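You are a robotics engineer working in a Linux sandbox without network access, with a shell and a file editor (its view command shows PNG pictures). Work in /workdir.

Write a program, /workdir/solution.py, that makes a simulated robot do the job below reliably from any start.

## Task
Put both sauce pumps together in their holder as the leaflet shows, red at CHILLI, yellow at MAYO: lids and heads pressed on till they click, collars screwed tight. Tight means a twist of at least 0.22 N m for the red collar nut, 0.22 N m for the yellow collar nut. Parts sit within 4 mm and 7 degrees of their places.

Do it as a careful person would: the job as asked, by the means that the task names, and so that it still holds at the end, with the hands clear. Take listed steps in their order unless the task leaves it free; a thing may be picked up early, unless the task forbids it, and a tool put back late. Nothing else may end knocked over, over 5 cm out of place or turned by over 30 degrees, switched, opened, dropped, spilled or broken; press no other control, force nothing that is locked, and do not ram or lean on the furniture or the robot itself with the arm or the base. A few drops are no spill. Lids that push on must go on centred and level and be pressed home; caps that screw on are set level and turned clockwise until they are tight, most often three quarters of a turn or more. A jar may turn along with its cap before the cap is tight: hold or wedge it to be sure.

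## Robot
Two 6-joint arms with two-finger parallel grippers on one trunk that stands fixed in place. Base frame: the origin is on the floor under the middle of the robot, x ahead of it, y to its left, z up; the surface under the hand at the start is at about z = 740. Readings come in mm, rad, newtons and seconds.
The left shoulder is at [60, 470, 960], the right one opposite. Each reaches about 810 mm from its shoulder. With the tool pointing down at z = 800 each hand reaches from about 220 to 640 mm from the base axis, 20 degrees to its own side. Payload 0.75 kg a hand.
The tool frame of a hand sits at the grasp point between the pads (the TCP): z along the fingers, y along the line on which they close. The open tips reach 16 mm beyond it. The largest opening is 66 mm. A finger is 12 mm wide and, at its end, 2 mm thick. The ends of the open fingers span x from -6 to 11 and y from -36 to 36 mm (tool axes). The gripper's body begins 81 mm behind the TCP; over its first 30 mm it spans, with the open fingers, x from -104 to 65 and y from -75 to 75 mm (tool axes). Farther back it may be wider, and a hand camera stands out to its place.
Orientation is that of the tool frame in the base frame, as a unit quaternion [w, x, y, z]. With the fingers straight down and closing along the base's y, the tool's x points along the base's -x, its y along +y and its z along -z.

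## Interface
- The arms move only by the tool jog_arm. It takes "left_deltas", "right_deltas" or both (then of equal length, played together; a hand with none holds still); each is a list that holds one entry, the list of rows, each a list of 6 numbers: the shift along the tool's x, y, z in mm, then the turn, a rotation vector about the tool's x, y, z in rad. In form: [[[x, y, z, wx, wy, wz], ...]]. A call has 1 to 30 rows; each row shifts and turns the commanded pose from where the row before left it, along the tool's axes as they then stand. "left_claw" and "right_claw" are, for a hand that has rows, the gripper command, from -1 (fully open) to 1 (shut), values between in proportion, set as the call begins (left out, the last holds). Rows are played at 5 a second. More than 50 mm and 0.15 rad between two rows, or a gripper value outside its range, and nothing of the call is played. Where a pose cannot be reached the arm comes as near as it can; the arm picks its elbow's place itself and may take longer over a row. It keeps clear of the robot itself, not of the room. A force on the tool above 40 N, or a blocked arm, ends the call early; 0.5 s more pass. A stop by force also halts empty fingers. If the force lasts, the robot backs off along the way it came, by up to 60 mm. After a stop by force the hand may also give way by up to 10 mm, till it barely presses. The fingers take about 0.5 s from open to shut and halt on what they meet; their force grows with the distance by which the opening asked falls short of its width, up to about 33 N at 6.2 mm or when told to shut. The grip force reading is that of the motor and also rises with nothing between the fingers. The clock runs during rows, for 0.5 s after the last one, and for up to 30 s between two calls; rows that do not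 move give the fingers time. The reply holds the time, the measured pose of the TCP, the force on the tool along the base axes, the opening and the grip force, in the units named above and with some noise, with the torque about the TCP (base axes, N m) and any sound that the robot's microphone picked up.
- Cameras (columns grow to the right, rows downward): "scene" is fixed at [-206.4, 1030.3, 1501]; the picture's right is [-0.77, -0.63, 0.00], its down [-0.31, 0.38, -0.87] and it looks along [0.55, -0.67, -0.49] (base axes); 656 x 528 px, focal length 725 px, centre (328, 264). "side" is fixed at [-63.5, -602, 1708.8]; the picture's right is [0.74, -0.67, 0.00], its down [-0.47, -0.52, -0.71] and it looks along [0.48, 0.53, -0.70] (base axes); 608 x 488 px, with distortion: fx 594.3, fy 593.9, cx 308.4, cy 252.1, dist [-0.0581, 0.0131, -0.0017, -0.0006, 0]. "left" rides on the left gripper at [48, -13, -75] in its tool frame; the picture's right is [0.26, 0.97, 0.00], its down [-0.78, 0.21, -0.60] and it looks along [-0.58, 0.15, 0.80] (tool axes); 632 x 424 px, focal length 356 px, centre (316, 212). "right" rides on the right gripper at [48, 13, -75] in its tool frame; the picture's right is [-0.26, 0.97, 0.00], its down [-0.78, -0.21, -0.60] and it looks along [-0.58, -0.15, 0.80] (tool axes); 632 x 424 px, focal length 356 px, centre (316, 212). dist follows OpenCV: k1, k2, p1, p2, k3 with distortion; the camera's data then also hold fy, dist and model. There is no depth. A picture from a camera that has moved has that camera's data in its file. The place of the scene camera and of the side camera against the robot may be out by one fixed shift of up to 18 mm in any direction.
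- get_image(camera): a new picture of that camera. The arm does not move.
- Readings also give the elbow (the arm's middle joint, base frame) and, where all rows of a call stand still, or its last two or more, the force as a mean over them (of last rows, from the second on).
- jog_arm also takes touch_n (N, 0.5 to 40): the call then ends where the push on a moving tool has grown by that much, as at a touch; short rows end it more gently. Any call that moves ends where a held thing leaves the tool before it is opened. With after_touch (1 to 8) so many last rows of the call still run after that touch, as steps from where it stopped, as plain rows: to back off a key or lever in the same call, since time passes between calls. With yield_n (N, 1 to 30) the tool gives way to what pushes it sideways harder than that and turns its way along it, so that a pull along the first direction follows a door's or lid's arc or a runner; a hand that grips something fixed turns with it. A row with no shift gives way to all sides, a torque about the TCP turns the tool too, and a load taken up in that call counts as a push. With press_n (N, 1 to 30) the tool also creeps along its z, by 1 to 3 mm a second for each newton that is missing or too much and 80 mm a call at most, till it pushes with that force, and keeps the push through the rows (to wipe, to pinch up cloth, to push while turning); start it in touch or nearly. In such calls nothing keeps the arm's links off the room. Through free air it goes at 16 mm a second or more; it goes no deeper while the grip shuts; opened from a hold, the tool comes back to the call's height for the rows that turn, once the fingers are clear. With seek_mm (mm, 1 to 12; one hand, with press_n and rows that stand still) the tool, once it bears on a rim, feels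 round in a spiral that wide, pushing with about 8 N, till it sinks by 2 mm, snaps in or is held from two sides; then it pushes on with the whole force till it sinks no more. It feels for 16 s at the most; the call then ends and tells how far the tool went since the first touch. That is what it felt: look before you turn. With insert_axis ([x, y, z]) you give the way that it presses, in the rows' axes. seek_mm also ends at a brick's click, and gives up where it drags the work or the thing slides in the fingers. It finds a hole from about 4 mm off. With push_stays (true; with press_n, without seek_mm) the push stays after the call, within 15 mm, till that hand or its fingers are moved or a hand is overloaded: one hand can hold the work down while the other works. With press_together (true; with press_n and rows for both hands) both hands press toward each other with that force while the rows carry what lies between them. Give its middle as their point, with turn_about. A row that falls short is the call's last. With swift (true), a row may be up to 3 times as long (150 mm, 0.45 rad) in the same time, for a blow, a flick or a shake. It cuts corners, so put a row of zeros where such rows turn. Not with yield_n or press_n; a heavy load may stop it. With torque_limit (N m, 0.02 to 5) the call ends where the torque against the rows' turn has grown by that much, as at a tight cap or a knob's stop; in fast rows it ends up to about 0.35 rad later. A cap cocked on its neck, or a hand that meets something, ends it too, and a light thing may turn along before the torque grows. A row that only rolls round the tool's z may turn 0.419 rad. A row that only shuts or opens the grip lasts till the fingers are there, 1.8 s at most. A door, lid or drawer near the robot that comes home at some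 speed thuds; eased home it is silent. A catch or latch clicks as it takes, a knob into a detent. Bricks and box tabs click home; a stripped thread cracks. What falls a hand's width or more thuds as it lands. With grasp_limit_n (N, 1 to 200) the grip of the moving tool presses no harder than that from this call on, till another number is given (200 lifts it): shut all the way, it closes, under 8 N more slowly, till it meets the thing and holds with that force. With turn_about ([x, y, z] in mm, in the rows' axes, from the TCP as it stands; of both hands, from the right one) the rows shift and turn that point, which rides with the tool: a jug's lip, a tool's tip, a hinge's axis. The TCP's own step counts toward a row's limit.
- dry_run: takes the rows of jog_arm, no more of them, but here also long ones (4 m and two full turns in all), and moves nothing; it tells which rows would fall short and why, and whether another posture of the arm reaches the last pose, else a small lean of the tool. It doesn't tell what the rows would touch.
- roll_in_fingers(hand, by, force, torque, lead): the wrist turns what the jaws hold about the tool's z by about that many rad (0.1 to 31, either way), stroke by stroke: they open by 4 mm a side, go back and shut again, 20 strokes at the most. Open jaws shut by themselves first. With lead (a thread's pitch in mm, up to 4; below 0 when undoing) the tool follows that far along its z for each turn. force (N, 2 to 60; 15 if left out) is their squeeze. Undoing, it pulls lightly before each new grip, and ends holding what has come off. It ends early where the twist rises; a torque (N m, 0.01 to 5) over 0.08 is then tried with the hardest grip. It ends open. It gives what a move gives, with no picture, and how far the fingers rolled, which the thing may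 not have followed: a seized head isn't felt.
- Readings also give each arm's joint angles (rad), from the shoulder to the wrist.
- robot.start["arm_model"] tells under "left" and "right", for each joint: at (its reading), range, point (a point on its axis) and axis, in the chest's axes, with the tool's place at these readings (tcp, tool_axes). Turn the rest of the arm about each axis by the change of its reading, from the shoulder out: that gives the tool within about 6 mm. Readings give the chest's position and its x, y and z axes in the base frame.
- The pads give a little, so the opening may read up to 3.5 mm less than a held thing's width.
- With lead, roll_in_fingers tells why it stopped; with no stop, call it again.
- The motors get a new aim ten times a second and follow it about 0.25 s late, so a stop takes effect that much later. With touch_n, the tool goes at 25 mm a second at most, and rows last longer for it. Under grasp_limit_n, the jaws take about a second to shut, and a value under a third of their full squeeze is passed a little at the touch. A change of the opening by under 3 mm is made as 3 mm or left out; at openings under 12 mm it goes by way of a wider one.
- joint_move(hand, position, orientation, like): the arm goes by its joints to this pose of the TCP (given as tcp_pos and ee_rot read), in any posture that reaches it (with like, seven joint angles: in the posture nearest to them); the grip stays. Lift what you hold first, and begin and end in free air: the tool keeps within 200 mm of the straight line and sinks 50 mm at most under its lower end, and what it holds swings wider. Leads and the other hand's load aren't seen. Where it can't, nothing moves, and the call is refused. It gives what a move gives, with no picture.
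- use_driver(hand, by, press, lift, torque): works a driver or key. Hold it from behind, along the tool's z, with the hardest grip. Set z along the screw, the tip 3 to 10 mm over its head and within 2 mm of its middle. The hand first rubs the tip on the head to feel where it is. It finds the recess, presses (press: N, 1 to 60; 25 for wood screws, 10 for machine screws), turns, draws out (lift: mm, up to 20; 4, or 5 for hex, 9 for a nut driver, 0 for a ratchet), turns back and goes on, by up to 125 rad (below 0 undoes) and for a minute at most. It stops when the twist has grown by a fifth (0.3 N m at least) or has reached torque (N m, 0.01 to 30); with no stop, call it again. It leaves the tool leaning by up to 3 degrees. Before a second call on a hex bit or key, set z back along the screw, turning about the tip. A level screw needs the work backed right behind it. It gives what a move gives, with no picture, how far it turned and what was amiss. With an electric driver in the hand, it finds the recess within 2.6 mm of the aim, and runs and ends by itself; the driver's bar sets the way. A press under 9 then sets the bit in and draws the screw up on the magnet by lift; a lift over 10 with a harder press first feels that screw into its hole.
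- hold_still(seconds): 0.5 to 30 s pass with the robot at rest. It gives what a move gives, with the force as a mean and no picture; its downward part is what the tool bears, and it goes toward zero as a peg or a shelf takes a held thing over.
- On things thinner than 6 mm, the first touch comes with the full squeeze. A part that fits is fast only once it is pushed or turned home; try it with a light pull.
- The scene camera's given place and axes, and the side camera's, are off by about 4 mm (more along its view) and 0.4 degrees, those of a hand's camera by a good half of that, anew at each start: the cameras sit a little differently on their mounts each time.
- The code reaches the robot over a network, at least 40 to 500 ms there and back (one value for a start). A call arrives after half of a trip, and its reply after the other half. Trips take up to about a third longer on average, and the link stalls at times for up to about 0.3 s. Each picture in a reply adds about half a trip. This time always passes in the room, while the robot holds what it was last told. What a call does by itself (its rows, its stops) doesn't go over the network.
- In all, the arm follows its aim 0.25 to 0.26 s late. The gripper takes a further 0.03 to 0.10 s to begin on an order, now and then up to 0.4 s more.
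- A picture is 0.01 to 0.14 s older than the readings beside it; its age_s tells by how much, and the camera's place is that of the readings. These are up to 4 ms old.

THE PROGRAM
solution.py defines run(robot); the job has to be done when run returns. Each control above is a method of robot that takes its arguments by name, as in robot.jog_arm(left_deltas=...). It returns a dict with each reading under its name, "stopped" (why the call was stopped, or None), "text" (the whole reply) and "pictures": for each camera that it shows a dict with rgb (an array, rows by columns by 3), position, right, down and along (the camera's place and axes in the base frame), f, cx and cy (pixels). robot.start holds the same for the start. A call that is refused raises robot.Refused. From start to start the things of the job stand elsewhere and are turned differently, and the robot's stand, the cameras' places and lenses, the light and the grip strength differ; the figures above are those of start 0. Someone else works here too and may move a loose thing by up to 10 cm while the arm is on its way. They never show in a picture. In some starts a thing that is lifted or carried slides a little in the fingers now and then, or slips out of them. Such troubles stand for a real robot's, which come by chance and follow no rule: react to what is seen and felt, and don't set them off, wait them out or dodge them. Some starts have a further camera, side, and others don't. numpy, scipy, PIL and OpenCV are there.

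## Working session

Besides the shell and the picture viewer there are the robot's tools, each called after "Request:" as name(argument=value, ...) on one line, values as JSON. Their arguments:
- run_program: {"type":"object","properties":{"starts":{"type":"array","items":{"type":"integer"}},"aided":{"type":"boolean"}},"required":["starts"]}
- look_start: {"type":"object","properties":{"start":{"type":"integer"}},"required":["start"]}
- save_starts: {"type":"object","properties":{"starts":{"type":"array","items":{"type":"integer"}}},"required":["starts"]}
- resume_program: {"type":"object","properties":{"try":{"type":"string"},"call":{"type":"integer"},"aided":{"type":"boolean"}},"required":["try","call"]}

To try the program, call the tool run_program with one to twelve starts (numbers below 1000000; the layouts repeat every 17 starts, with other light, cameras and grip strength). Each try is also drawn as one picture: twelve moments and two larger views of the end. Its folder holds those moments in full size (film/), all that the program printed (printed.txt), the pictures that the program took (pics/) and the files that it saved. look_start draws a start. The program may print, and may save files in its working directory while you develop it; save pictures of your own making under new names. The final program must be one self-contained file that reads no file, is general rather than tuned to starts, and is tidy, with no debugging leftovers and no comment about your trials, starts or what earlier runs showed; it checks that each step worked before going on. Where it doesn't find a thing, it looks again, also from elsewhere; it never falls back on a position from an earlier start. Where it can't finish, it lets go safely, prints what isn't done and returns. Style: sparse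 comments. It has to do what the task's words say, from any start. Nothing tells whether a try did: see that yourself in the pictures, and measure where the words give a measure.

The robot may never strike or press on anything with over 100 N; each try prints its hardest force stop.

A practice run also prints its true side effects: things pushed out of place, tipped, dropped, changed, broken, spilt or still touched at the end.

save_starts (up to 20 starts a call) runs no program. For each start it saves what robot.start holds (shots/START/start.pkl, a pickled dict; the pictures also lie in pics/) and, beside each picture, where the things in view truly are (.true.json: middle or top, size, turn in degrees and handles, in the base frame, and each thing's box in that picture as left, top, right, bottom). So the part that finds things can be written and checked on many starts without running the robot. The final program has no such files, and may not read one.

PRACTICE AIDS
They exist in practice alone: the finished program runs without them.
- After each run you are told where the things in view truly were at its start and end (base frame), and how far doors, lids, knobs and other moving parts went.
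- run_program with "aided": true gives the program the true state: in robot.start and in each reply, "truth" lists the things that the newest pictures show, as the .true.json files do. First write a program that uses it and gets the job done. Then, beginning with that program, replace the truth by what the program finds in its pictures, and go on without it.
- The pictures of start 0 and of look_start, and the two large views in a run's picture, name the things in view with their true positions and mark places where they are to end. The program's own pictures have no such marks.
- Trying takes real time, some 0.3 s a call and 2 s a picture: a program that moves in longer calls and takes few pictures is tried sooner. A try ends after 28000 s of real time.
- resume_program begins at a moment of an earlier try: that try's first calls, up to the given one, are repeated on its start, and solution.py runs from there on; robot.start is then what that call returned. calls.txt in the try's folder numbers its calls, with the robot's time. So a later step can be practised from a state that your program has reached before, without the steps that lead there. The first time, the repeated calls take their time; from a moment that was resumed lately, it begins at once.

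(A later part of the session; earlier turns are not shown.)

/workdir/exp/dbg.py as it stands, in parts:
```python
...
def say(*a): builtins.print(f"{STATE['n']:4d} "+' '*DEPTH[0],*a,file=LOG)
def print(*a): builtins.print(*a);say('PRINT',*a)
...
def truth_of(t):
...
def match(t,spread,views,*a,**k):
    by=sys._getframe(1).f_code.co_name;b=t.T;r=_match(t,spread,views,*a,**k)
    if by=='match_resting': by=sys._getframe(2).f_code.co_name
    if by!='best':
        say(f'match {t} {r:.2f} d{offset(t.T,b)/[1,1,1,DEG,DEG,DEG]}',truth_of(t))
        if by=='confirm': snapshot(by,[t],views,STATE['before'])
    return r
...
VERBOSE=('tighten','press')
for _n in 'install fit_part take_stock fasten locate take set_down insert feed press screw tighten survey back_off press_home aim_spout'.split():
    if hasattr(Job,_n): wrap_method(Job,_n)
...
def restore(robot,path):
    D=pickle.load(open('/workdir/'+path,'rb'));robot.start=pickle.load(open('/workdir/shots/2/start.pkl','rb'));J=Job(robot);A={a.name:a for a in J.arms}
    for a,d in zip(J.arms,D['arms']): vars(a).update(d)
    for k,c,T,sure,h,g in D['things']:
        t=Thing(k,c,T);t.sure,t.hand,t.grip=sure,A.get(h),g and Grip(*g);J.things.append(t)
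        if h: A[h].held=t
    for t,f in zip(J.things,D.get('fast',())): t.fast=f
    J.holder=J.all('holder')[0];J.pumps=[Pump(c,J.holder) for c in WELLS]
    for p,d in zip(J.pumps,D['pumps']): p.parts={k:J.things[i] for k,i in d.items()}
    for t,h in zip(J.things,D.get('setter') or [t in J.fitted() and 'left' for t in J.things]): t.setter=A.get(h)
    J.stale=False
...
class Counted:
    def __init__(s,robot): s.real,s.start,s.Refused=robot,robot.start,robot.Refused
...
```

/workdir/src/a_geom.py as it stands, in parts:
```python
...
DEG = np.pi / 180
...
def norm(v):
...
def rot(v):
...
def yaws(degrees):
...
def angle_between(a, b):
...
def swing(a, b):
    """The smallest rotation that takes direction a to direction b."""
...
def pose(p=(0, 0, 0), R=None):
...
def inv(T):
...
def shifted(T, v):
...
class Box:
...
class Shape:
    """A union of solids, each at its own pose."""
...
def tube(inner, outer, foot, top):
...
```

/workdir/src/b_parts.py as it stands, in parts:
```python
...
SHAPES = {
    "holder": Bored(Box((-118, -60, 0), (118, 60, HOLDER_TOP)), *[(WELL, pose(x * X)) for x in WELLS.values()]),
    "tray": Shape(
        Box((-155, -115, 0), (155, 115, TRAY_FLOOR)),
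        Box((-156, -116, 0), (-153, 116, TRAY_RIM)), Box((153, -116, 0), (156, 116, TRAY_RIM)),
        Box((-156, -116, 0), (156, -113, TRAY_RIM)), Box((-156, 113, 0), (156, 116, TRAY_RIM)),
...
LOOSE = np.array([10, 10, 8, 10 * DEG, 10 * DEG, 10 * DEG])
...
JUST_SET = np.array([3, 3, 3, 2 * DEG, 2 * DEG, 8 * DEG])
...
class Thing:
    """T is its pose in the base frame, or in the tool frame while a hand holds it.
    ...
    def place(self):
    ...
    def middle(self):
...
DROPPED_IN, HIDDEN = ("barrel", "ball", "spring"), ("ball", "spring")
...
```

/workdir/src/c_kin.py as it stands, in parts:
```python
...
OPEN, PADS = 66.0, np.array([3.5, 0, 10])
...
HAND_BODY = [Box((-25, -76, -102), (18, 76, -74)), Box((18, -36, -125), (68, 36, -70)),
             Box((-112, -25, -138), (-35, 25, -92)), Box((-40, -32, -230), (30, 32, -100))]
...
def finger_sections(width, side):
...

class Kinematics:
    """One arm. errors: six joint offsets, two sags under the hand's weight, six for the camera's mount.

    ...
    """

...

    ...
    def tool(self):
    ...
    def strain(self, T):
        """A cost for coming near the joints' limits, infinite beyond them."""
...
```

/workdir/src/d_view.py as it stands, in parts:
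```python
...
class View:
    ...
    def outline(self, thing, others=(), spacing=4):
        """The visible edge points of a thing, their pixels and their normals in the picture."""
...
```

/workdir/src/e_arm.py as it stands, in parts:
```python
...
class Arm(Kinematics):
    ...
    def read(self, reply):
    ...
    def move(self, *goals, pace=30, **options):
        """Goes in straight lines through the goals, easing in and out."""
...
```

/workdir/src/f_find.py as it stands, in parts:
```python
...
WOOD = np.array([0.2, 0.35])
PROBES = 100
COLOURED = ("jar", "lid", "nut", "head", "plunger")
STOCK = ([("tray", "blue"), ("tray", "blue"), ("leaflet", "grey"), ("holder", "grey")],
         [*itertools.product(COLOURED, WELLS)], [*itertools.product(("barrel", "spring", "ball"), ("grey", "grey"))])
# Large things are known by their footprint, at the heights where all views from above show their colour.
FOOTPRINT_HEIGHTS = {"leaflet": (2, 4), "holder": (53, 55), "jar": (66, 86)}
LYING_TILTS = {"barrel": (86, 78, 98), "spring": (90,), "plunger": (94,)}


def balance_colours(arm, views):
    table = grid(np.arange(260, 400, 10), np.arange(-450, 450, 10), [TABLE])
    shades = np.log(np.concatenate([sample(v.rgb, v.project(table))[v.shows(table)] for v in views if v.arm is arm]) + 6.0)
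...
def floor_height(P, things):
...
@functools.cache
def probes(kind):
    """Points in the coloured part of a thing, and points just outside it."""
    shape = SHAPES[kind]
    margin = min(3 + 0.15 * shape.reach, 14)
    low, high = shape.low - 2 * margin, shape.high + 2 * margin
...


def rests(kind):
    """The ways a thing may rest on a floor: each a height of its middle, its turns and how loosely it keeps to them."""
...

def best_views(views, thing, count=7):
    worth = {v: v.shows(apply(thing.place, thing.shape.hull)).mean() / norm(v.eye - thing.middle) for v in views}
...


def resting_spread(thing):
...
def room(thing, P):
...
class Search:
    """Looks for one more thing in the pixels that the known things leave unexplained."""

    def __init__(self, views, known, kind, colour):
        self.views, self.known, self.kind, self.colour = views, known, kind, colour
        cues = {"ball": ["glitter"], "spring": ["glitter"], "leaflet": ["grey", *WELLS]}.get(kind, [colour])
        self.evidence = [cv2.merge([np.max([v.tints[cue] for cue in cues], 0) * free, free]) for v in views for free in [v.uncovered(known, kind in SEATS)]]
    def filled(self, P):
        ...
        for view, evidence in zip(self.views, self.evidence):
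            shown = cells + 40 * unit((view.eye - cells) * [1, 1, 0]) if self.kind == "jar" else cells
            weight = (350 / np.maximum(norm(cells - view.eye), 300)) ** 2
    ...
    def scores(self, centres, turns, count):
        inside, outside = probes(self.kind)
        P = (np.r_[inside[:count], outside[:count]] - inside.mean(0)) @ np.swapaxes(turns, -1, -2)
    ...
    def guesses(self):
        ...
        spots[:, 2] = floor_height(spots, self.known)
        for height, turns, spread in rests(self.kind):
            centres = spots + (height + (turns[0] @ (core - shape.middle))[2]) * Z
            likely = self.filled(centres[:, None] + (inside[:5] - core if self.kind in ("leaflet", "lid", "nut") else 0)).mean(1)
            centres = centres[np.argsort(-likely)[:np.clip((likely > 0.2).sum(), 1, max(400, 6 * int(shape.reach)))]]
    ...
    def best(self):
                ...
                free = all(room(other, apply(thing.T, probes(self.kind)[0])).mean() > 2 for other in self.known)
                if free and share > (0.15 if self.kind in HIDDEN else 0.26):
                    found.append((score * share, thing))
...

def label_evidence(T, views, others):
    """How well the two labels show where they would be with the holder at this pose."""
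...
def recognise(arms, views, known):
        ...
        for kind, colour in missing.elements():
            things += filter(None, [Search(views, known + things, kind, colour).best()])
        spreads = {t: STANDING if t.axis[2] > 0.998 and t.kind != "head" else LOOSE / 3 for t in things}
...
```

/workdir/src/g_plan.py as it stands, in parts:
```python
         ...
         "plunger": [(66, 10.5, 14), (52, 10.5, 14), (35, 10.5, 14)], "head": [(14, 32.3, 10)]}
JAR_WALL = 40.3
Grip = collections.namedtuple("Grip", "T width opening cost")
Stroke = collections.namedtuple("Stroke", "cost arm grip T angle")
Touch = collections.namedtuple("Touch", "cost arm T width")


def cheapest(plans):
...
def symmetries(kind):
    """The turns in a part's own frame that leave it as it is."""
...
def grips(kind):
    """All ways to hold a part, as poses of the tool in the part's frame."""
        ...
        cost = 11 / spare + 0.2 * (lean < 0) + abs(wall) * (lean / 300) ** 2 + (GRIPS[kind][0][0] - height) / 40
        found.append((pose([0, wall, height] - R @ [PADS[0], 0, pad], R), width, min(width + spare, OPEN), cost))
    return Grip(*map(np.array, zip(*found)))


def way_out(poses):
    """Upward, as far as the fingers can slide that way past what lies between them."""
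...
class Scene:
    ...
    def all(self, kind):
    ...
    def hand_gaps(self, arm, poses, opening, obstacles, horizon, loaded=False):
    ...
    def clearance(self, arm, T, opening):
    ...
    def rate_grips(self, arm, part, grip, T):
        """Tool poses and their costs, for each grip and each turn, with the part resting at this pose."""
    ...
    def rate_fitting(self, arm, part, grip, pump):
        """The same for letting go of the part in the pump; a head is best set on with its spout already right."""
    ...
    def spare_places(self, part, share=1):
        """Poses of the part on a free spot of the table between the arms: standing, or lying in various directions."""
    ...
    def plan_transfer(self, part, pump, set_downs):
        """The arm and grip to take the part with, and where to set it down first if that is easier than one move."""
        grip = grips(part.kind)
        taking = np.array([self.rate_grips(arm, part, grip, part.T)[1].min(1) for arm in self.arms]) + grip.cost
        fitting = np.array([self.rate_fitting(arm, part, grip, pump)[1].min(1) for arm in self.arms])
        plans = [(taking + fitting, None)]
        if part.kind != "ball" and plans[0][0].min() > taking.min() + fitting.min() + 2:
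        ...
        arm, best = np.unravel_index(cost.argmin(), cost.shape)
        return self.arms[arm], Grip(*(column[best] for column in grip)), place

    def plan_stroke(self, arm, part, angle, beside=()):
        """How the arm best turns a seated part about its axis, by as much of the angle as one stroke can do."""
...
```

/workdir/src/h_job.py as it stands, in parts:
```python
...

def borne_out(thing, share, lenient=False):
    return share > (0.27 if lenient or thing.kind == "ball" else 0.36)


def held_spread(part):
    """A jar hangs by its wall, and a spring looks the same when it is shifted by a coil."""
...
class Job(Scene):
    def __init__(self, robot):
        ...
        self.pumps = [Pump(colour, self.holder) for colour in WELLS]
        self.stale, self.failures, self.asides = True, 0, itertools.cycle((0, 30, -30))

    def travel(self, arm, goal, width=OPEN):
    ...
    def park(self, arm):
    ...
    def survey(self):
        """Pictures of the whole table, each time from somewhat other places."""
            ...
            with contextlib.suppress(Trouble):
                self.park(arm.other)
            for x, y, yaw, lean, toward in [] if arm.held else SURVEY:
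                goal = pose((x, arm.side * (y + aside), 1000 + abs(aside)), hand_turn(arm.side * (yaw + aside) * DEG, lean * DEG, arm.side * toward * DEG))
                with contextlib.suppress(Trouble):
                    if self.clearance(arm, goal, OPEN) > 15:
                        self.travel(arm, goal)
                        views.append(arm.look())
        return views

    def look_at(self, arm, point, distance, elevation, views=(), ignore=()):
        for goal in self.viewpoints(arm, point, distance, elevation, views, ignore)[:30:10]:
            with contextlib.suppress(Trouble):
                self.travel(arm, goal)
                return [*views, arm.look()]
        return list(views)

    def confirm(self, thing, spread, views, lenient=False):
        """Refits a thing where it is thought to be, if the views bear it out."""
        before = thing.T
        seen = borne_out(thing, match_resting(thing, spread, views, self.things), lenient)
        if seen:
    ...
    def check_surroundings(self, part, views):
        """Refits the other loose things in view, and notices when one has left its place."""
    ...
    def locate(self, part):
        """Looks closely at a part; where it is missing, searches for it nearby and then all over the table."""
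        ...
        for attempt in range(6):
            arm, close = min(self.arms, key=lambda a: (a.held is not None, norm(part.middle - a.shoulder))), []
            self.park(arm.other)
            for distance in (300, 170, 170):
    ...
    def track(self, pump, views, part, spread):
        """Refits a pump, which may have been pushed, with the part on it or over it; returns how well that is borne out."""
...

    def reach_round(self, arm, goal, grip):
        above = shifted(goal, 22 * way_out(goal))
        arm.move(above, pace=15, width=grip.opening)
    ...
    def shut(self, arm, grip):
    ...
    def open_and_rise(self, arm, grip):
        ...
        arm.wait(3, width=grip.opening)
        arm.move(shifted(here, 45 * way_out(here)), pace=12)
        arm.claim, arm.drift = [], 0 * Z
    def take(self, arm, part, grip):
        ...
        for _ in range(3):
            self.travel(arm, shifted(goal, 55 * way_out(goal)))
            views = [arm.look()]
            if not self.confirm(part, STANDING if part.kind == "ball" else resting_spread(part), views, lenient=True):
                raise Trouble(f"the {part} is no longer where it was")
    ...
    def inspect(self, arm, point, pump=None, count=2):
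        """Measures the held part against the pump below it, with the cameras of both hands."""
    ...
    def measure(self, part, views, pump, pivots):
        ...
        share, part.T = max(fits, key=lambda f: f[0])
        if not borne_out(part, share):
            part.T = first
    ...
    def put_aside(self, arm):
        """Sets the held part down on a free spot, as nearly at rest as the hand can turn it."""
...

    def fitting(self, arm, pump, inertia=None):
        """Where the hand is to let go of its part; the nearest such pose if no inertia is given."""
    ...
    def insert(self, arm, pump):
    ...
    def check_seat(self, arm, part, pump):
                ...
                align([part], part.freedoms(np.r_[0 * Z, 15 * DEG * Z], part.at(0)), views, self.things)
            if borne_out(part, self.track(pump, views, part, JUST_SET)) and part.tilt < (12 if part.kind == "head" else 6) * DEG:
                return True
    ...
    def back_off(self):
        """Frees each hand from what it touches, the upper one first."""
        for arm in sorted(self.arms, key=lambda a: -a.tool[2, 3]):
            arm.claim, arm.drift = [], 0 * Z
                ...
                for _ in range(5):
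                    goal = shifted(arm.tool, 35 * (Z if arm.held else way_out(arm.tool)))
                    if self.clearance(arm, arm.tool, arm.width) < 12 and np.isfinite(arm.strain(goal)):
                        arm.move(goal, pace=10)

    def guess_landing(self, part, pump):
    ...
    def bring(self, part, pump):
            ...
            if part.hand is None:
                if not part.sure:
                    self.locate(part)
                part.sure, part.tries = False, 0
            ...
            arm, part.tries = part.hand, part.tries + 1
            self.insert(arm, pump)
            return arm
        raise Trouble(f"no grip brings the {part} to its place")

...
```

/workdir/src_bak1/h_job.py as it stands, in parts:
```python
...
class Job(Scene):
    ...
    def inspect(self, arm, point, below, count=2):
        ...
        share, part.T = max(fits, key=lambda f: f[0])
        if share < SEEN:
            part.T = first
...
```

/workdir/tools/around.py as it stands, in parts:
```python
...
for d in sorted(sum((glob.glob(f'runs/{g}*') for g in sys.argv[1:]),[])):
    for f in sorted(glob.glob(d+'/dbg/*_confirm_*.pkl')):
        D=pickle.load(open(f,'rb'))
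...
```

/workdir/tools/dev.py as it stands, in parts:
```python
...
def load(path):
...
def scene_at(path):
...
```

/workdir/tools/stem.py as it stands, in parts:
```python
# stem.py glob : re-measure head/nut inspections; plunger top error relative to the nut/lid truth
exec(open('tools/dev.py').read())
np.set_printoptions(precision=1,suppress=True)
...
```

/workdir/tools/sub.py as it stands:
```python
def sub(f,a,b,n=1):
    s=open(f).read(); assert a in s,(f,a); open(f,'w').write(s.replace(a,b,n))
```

```bash
cd /workdir && cat > /tmp/e.py <<'E'
import sys; sys.path.insert(0,'tools')
from sub import sub
H,F,A,G,V,B,K=['src/%s.py'%n for n in ('h_job','f_find','e_arm','g_plan','d_view','b_parts','c_kin')]
# --- bars
sub(H,'''def borne_out(thing, share, lenient=False):
    return share > (0.27 if lenient or thing.kind == "ball" else 0.36)


''','')
sub(F,'PROBES = 100\n','PROBES = 100\n# The share of its outline that has to show for a thing to count as seen, and as possibly seen.\nSEEN, GLIMPSED = 0.36, 0.26\n')
sub(F,'if self.kind in HIDDEN else 0.26)','if self.kind in HIDDEN else GLIMPSED)')
sub(H,'views, lenient=False):','views, bar=SEEN):')
sub(H,'borne_out(thing, match_resting(thing, spread, views, self.things), lenient)','match_resting(thing, spread, views, self.things) > bar')
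sub(H,'views, lenient=True)','views, GLIMPSED)')
sub(H,'if not borne_out(part, share):','if share < SEEN:')
sub(H,'borne_out(part, self.track(pump, views, part, JUST_SET)) and','self.track(pump, views, part, JUST_SET) > SEEN and')
# --- fallen parts
sub(F,'''"plunger": (94,)}
''','''"plunger": (94,)}
# What points down, in a part's own frame, when it has fallen over.
FALLEN = {"jar": [X], "lid": [Z], "nut": [Z, X], "head": [Z - 0.1 * Y, X - 0.27 * Y, -X - 0.27 * Y]}
JAR_BAND = Shape(tube(0, 42, 59, 99))
''')
sub(F,'''def probes(kind):
    """Points in the coloured part of a thing, and points just outside it."""
    shape = SHAPES[kind]
''','''def probes(kind):
    """Points in the coloured part of a thing, and points just outside it."""
    shape = JAR_BAND if kind == "band" else SHAPES[kind]
''')
sub(F,'''def best_views(''','''def falls(kind):
    shape = SHAPES[kind]
    for R in (swing(down, -Z) for down in FALLEN.get(kind, ())):
        yield ((shape.middle - shape.hull) @ R[2]).max(), yaws(range(0, 360, 15)) @ R, LOOSE


def best_views(''')
sub(F,'''    def __init__(self, views, known, kind, colour):
        self.views, self.known, self.kind, self.colour = views, known, kind, colour
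''','''    def __init__(self, views, known, kind, colour, ways=rests):
        self.views, self.known, self.kind, self.colour, self.ways = views, known, kind, colour, list(ways(kind))
        self.patch = "band" if kind == "jar" and ways is falls else kind
''')
sub(F,'if self.kind == "jar" else cells','if self.patch == "jar" else cells')
sub(F,'probes(self.kind)','probes(self.patch)',3)
sub(F,'in rests(self.kind):','in self.ways:')
sub(F,'(inside[:5] - core if self.kind','((inside[:5] - core) @ turns[0].T if self.kind')
sub(F,'''def label_evidence(''','''def likeliest_pose(part, views, others):
    """The pose that explains most edges, out of the part's own and those found afresh, at rest or fallen over."""
    rivals = [Search(views, others, part.kind, part.colour, ways).best() for ways in (rests, falls)]
    found = [(0, part.T)]
    for thing in filter(None, [Thing(part.kind, part.colour, part.T), *rivals]):
        near = best_views(views, thing)
        share = match_resting(thing, resting_spread(thing), near, others)
        points = sum(len(view.outline(thing, others)[0]) for view in near)
        found.append((points * share ** 2 * (thing in rivals or share > SEEN), thing.T))
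    return max(found, key=lambda f: f[0])[1]


def label_evidence(''')
sub(F,'''            things += filter(None, [Search(views, known + things, kind, colour).best()])''',
'''            found = (Search(views, known + things, kind, colour, ways).best() for ways in (rests, falls))
            things += itertools.islice(filter(None, found), 1)''')
sub(H,'''            self.park(arm.other)
            for distance in (300, 170, 170):
                close = self.look_at(arm, part.middle, distance + part.shape.reach, 35 * DEG, close, [part])
            self.check_surroundings(part, close)
            if part.kind in LYING_TILTS:
                rivals = filter(None, [part, Search(close, others, part.kind, part.colour).best()])
                part.T = max(rivals, key=lambda t: match(t, resting_spread(t), close, others)).T
            if self.confirm(part, resting_spread(part), close):
                part.sure = True
                return
            views += close + (self.survey() if attempt in (1, 3) else [])
            if attempt and part.kind == "ball":
                others.append(Thing(part.kind, part.colour, part.T))
            part.T = (Search(views, others, part.kind, part.colour).best() or part).T
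''','''            self.park(arm.other)
            for distance in (300, 170, 170):
                close = self.look_at(arm, spot, distance + part.shape.reach, 35 * DEG, close, [part])
            self.check_surroundings(part, close)
            part.T, views = likeliest_pose(part, close, others), views + close
            if not self.confirm(part, resting_spread(part), close):
                views += self.survey() if attempt in (1, 3) else []
                others += [Thing(part.kind, part.colour, part.T)] if attempt and part.kind == "ball" else []
                part.T = likeliest_pose(part, views, others)
            elif norm(part.middle - spot) < 40:
                part.sure = True
                return
''')
sub(H,'''            arm, close = min(self.arms, key=lambda a: (a.held is not None, norm(part.middle - a.shoulder))), []
''','''            spot, close = part.middle, []
            arm = min(self.arms, key=lambda a: (a.held is not None, norm(spot - a.shoulder)))
''')
# --- handover
sub(G,'''JAR_WALL = 40.3
Grip = collections.namedtuple("Grip", "T width opening cost")''','''# An overturned part is gripped only to be handed over: a point on it, the line of closing, its width and the pad's place.
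STOPGAPS = {"lid": [((0, 30, 10), Y, 27, 10)], "nut": [((0, 0, 10), Y, 49.3, 11)],
            "head": [((0, -34, 17), X, 7.3, 13), ((0, -34, 17), Z, 7.3, 13)]}
JAR_WALL = 40.3
Grip = collections.namedtuple("Grip", "T width opening cost stopgap")''')
sub(G,'min(width + spare, OPEN), cost))\n    return Grip(*map(np.array, zip(*found)))\n','''min(width + spare, OPEN), cost, False))
    return Grip(*map(np.array, zip(*found)))


def stopgap_grips(kind):
    found = []
    for (point, line, width, pad), side, lean, spare in itertools.product(STOPGAPS[kind], (-1, 1), range(0, 360, 12), (20, 11)):
        R = swing(Y, side * line) @ rot(lean * DEG * Y)
        found.append((pose(point - R @ [PADS[0], 0, pad], R), width, min(width + spare, OPEN), 11 / spare, True))
    return Grip(*map(np.array, zip(*found)))


def nth(grip, index):
    return Grip(*(column[index] for column in grip))
''')
sub(G,'Grip(*(column[best] for column in grip))','nth(grip, best)',2)
sub(G,'''        grip = grips(part.kind)
        taking = np.array([self.rate_grips(arm, part, grip, part.T)[1].min(1) for arm in self.arms]) + grip.cost
        fitting = np.array([self.rate_fitting(arm, part, grip, pump)[1].min(1) for arm in self.arms])
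''','''        overturned = part.kind in STOPGAPS and part.tilt > 55 * DEG
        grip = stopgap_grips(part.kind) if overturned else grips(part.kind)
        taking = np.array([self.rate_grips(arm, part, grip, part.T)[1].min(1) for arm in self.arms]) + grip.cost
        fitting = np.array(0 if overturned else [self.rate_fitting(arm, part, grip, pump)[1].min(1) for arm in self.arms])
''')
sub(G,'''    def plan_stroke(self''','''    def second_grips(self, arm):
        """The best few grips with which the other hand can take the held part and stand it up."""
        part, grip, hand = arm.held, grips(arm.held.kind), Thing("fingers", "grey", pose((300, 0, 1500)))
        hand.shape = hand_shape(part.grip.opening)
        holds, obstacles = symmetries(part.kind)[::3] @ grip.T[:, None], [hand, Thing(part.kind, part.colour, hand.T @ part.T)]
        cost = (grip.cost + self.rate_grips(arm.other, part, grip, self.spare_places(part)[0])[1].min(1))[:, None]
        for back in (0, 30):
            poses = hand.T @ part.T @ holds.reshape(-1, 4, 4) @ pose(-back * Z)
            gaps = self.hand_gaps(arm.other, poses, grip.opening.repeat(holds.shape[1]), obstacles, 15)
            cost = cost + np.where(gaps > 0, ((15 - gaps) / 12) ** 4, np.inf).sum(1).reshape(holds.shape[:2])
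        best = zip(*np.unravel_index(np.argsort(cost, None)[:10], cost.shape))
        return [nth(grip, i)._replace(T=holds[i, j], cost=cost[i, j]) for i, j in best]

    def plan_handover(self, arm):
        """Where a hand is to hold out its part, and the other hand's grip on it."""
        offers = np.tile(pose(), (4000, 1, 1))
        offers[:, :3, :3] = Rotation.random(len(offers), 0).as_matrix()
        offers[:, :3, 3] = np.random.default_rng(0).uniform((300, -120, 950), (480, 120, 1150), (len(offers), 3))
        giving, plans = arm.strain(offers) + arm.strain(offers @ pose(-50 * Z)) + 2 * offers[:, 2, 2], []
        for grip in self.second_grips(arm):
            takes = offers @ arm.held.T @ grip.T
            cost = grip.cost + giving + arm.other.strain(takes) + arm.other.strain(takes @ pose(-80 * Z)) + 2 * takes[:, 2, 2]
            for k in np.argsort(cost)[:8]:
                free = self.hand_gaps(arm, np.array([offers[k], takes[k]]), OPEN, self.obstacles(arm), 60).min()
                plans.append(Handover(cost[k] + (6 - free / 10 if free > 25 else np.inf), grip, offers[k]))
        return cheapest(plans)

    def plan_stroke(self''')
sub(G,'''Touch = collections.namedtuple("Touch", "cost arm T width")
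''','''Touch = collections.namedtuple("Touch", "cost arm T width")
Handover = collections.namedtuple("Handover", "cost grip T")
''')
sub(K,'''class Kinematics:''','''def hand_shape(width):
    pieces = [np.concatenate(pair) for side in (-1, 1) for pair in itertools.pairwise(finger_sections(width, side))]
    return Shape(*HAND_BODY, *[Box(P.min(0), P.max(0)) for P in pieces])


class Kinematics:''')
sub(H,'''self.stale, self.failures, self.asides = True, 0, itertools''','''self.stale, self.handing_over, self.failures, self.asides = True, False, 0, itertools''')
sub(H,'''    def reach_round(self, arm, goal, grip):
        above = shifted(goal, 22 * way_out(goal))''','''    def withdrawn(self, T, distance):
        return shifted(T, distance * (-T[:3, 2] if self.handing_over else way_out(T)))

    def reach_round(self, arm, goal, grip):
        above = self.withdrawn(goal, 22)''')
sub(H,'shifted(here, 45 * way_out(here))','self.withdrawn(here, 45)')
sub(H,'shifted(goal, 55 * way_out(goal))','self.withdrawn(goal, 55)',2)
sub(H,'''    def fitting(self, arm''','''    def hand_over(self, arm):
        """Passes an overturned part to the other hand, which stands it upright on the table."""
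        part, other, (_, grip, offer) = arm.held, arm.other, self.plan_handover(arm)
        self.park(other)
        self.travel(arm, offer)
        self.inspect(arm, part.middle)
        self.handing_over = True
        self.travel(other, self.withdrawn(part.place @ grip.T, 70))
        self.inspect(arm, part.middle, count=0)
        self.reach_round(other, part.place @ grip.T, grip)
        self.shut(other, grip)
        try:
            self.open_and_rise(arm, part.grip)
        finally:
            part.T, part.hand, part.grip, other.held = inv(grip.T), other, grip, part
        self.handing_over = False
        self.put_aside(other)
        part.sure = False

    def fitting(self, arm''')
sub(H,'''        """Frees each hand from what it touches, the upper one first."""
        for arm in sorted(self.arms, key=lambda a: -a.tool[2, 3]):''','''        """Frees each hand from what it touches: the empty one first in a handover, else the upper one."""
        for arm in sorted(self.arms, key=lambda a: (self.handing_over and bool(a.held), -a.tool[2, 3])):''')
sub(H,'''                    goal = shifted(arm.tool, 35 * (Z if arm.held else way_out(arm.tool)))
                    if self.clearance(arm, arm.tool, arm.width) < 12 and np.isfinite(arm.strain(goal)):
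                        arm.move(goal, pace=10)
''','''                    goal = shifted(arm.tool, 35 * Z) if arm.held else self.withdrawn(arm.tool, 35)
                    if self.clearance(arm, arm.tool, arm.width) < 12 and np.isfinite(arm.strain(goal)):
                        arm.move(goal, pace=10)
        self.handing_over = False
''')
sub(H,'''                if not part.sure:
                    self.locate(part)''','''                if self.failures or not part.sure:
                    self.locate(part)''')
sub(H,'''            self.insert(arm, pump)
            return arm
''','''            if not part.grip.stopgap:
                self.insert(arm, pump)
                return arm
            self.hand_over(arm)
''')
D='exp/dbg.py'
sub(D,"g and Grip(*g)","g and Grip(*(*g,False)[:5])")
sub(D,"'install fit_part","'install hand_over fit_part")
sub(D,"if by!='best':","if by=='likeliest_pose': say(f'rival {t} {r:.2f}/{sum(len(v.outline(t,a[0])[0]) for v in views)} T{t.tilt/DEG:.0f}',truth_of(t))\n    elif by!='best':")
E
python3 /tmp/e.py; cat > /tmp/h.py <<'E'
exec(open('tools/dev.py').read())
_m=match_resting
def match_resting(t,s,v,o):
    r=_m(t,s,v,o)
    if sys._getframe(1).f_code.co_name=='likeliest_pose': print(f'   {r:.2f}/{sum(len(x.outline(t,o)[0]) for x in v)} T{t.tilt/DEG:.0f}',t.middle.round(),end='')
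    return r
for f in sorted(glob.glob('runs/04[58]*/dbg/*confirm_*.pkl')):
    if f.split('_')[-1][:-4] not in FALLEN: continue
    D=pickle.load(open(f,'rb'))
    if len(D['views'])!=3 or len({v['h'] for v in D['views']})>1: continue
    V,K,ts,D=load(f);t=ts[0];t0=time.time();print(f[5:-4].replace('/dbg/',' ').replace('_confirm',''),end='')
    T=likeliest_pose(t,V,[x for x in K if x is not t]);print(' ->',round(angle_between(T[:3,2],Z)/DEG),f'{time.time()-t0:.0f}s')
E
python3 /tmp/h.py
```

```text
045_start207 0109_jar   0.19/876 T3 [682. 427. 804.]   0.67/868 T0 [676. 425. 803.]   0.28/772 T90 [664. 431. 792.] -> 0 9s
045_start207 0122_jar   0.80/899 T0 [676. 426. 803.]   0.81/897 T0 [676. 426. 803.] -> 0 7s
045_start208 2078_head   0.62/383 T0 [292.   0. 749.]   0.75/383 T1 [292.   0. 749.]   0.39/418 T175 [293.  -1. 749.] -> 1 12s
045_start208 2099_head   0.60/390 T0 [292.   1. 753.]   0.62/391 T0 [292.   1. 753.]   0.38/416 T175 [293.   0. 751.] -> 0 12s
045_start209 0343_jar   0.10/917 T1 [ 653. -375.  804.]   0.76/878 T0 [ 624. -378.  803.] -> 0 8s
045_start209 0356_jar   0.73/894 T0 [ 624. -378.  804.]   0.72/899 T0 [ 624. -379.  803.] -> 0 9s
045_start209 0495_lid   0.24/679 T1 [661. 228. 763.]   0.81/457 T0 [652. 321. 762.]   0.57/458 T179 [652. 321. 755.] -> 0 5s
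045_start209 0514_lid   0.75/630 T1 [651. 322. 763.]   0.70/630 T0 [651. 322. 762.]   0.56/610 T179 [651. 322. 755.] -> 1 5s
045_start211 0194_jar   0.11/883 T0 [ 644. -321.  803.]   0.75/875 T9 [ 640. -365.  807.] -> 9 11s
045_start211 0206_jar   0.61/896 T9 [ 641. -364.  806.]   0.77/896 T9 [ 641. -364.  806.] -> 9 10s
045_start211 0309_jar   0.61/900 T10 [ 640. -365.  806.]   0.75/905 T10 [ 640. -365.  806.] -> 10 7s
045_start211 0324_jar   0.55/895 T9 [ 640. -364.  806.]   0.71/892 T9 [ 640. -364.  806.] -> 9 8s
045_start211 0426_jar   0.62/890 T10 [ 640. -365.  806.]   0.79/894 T10 [ 640. -365.  806.] -> 10 9s
045_start211 0443_jar   0.62/897 T9 [ 640. -363.  806.]   0.73/897 T9 [ 640. -363.  806.] -> 9 10s
045_start211 0479_jar   0.14/717 T1 [468. -38. 802.] -> 1 1s
045_start211 0492_jar   0.16/733 T1 [464. -32. 802.] -> 1 1s
045_start211 0594_jar   0.62/886 T10 [ 640. -365.  806.]   0.77/886 T10 [ 640. -365.  806.] -> 10 13s
045_start211 0609_jar   0.61/905 T9 [ 641. -364.  807.]   0.76/906 T9 [ 641. -364.  807.]   0.17/672 T99 [ 660. -369.  792.] -> 9 11s
045_start211 0708_jar   0.61/904 T10 [ 640. -365.  806.]   0.75/901 T10 [ 640. -365.  806.] -> 10 12s
045_start211 0723_jar   0.61/899 T9 [ 640. -364.  807.]   0.77/900 T9 [ 641. -364.  807.] -> 9 15s
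045_start211 0760_jar   0.14/724 T2 [462. -30. 803.] -> 2 1s
045_start211 0778_jar   0.13/732 T2 [462. -30. 803.] -> 1 2s
045_start211 0883_jar   0.61/891 T10 [ 640. -365.  806.]   0.76/892 T10 [ 640. -365.  806.] -> 10 14s
045_start211 0900_jar   0.58/897 T9 [ 640. -364.  806.]   0.76/895 T9 [ 640. -363.  806.] -> 9 12s
045_start211 0998_jar   0.58/894 T9 [ 640. -365.  807.]   0.74/895 T9 [ 641. -364.  807.] -> 9 9s
045_start211 1012_jar   0.59/901 T9 [ 641. -363.  805.]   0.75/895 T9 [ 641. -363.  805.] -> 9 10s
045_start211 1135_jar   0.16/731 T0 [465. -32. 803.] -> 0 2s
045_start211 1152_jar   0.14/735 T0 [462. -30. 803.] -> 0 1s
045_start211 1256_jar   0.62/897 T10 [ 640. -364.  806.]   0.78/893 T10 [ 640. -365.  806.] -> 10 8s
045_start211 1271_jar   0.58/905 T9 [ 640. -364.  807.]   0.73/907 T9 [ 641. -364.  807.]   0.30/798 T99 [ 658. -369.  798.] -> 9 14s
045_start211 1370_jar   0.61/895 T9 [ 641. -364.  806.]   0.75/896 T9 [ 641. -364.  806.] -> 9 13s
045_start211 1382_jar   0.61/904 T9 [ 640. -363.  806.]   0.75/899 T9 [ 640. -363.  806.] -> 9 13s
048_start219 0874_nut   0.13/330 T5 [494. 242. 753.]   0.73/199 T0 [453. 392. 759.]   0.86/257 T179 [453. 391. 759.] -> 179 3s
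048_start219 0892_nut   0.82/368 T0 [454. 392. 759.]   0.82/367 T0 [454. 392. 759.]   0.89/394 T179 [453. 391. 759.] -> 179 3s
048_start220 0887_nut   0.10/374 T0 [516. 452. 759.]   0.92/384 T0 [556. 432. 760.]   0.63/479 T180 [557. 432. 760.] -> 0 4s
048_start220 0904_nut   0.91/379 T0 [557. 431. 759.]   0.91/379 T0 [557. 431. 759.]   0.62/474 T179 [556. 431. 759.] -> 0 2s
```

```bash
cd /workdir && cat > tools/hando.py <<'E'
exec(open('tools/dev.py').read())
rng=np.random.default_rng(int(sys.argv[1]))
for kind in sys.argv[2:]:
  for k,(h,turns,_) in enumerate(list(falls(kind))*2):
    S,_=scene_at('runs/048_start219/dbg/0846_confirm_nut.pkl' if kind in('nut','head') else sorted(glob.glob(f'runs/048_start219/dbg/*_confirm_{kind}.pkl'))[0])
    part=S.all(kind)[0];R=turns[rng.integers(24)]
    while True:
        p=np.r_[rng.uniform((300,-450),(600,450)),0];p[2]=floor_height(p[None],S.things)[0]+h
        if all(room(t,p)>part.shape.reach for t in S.things if t is not part and t.kind!='tray'): break
    part.T=pose(p-R@part.shape.middle,R);t0=time.time();print(kind,p.round(),round(part.tilt/DEG),end=' ')
    try:
        arm,grip,place=S.plan_transfer(part,S.pumps[0],0);P,c=S.rate_grips(arm,part,grip,part.T)
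        L=lambda T:round(angle_between(T[:3,2],-Z)/DEG)
        print(arm.name,'take',c.min().round(1),L(P[c.argmin()]),place is not None,end=' ')
        if grip.stopgap:
            part.T,part.hand,part.grip,arm.held=inv(grip.T),arm,grip,part
            h=S.plan_handover(arm);print('hand',round(h.cost,1),'grip',round(h.grip.cost,1),L(h.grip.T),'leans',L(h.T),L(h.T@part.T@h.grip.T),h.T[:3,3].round(),end='')
    except Trouble as e: print(e,end='')
    print(f' {time.time()-t0:.0f}s')
E
python3 tools/hando.py 0 nut lid head jar
```

```text
nut [ 381. -413.  752.] 180 right take 0.3 12 False Traceback (most recent call last):
  File "/workdir/tools/hando.py", line 17, in <module>
    h=S.plan_handover(arm);print('hand',round(h.cost,1),'grip',round(h.grip.cost,1),L(h.grip.T),'leans',L(h.T),L(h.T@part.T@h.grip.T),h.T[:3,3].round(),end='')
  File "src/g_plan.py", line 218, in plan_handover
    for grip in self.second_grips(arm):
                ~~~~~~~~~~~~~~~~~^^^^^
  File "src/g_plan.py", line 201, in second_grips
    part, grip, hand = arm.held, grips(arm.held.kind), Thing("fingers", "grey", pose((300, 0, 1500)))
                                                       ~~~~~^^^^^^^^^^^^^^^^^^^^^^^^^^^^^^^^^^^^^^^^^
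  File "src/b_parts.py", line 49, in __init__
    self.shape = SHAPES[kind]
                 ~~~~~~^^^^^^
KeyError: 'fingers'
```

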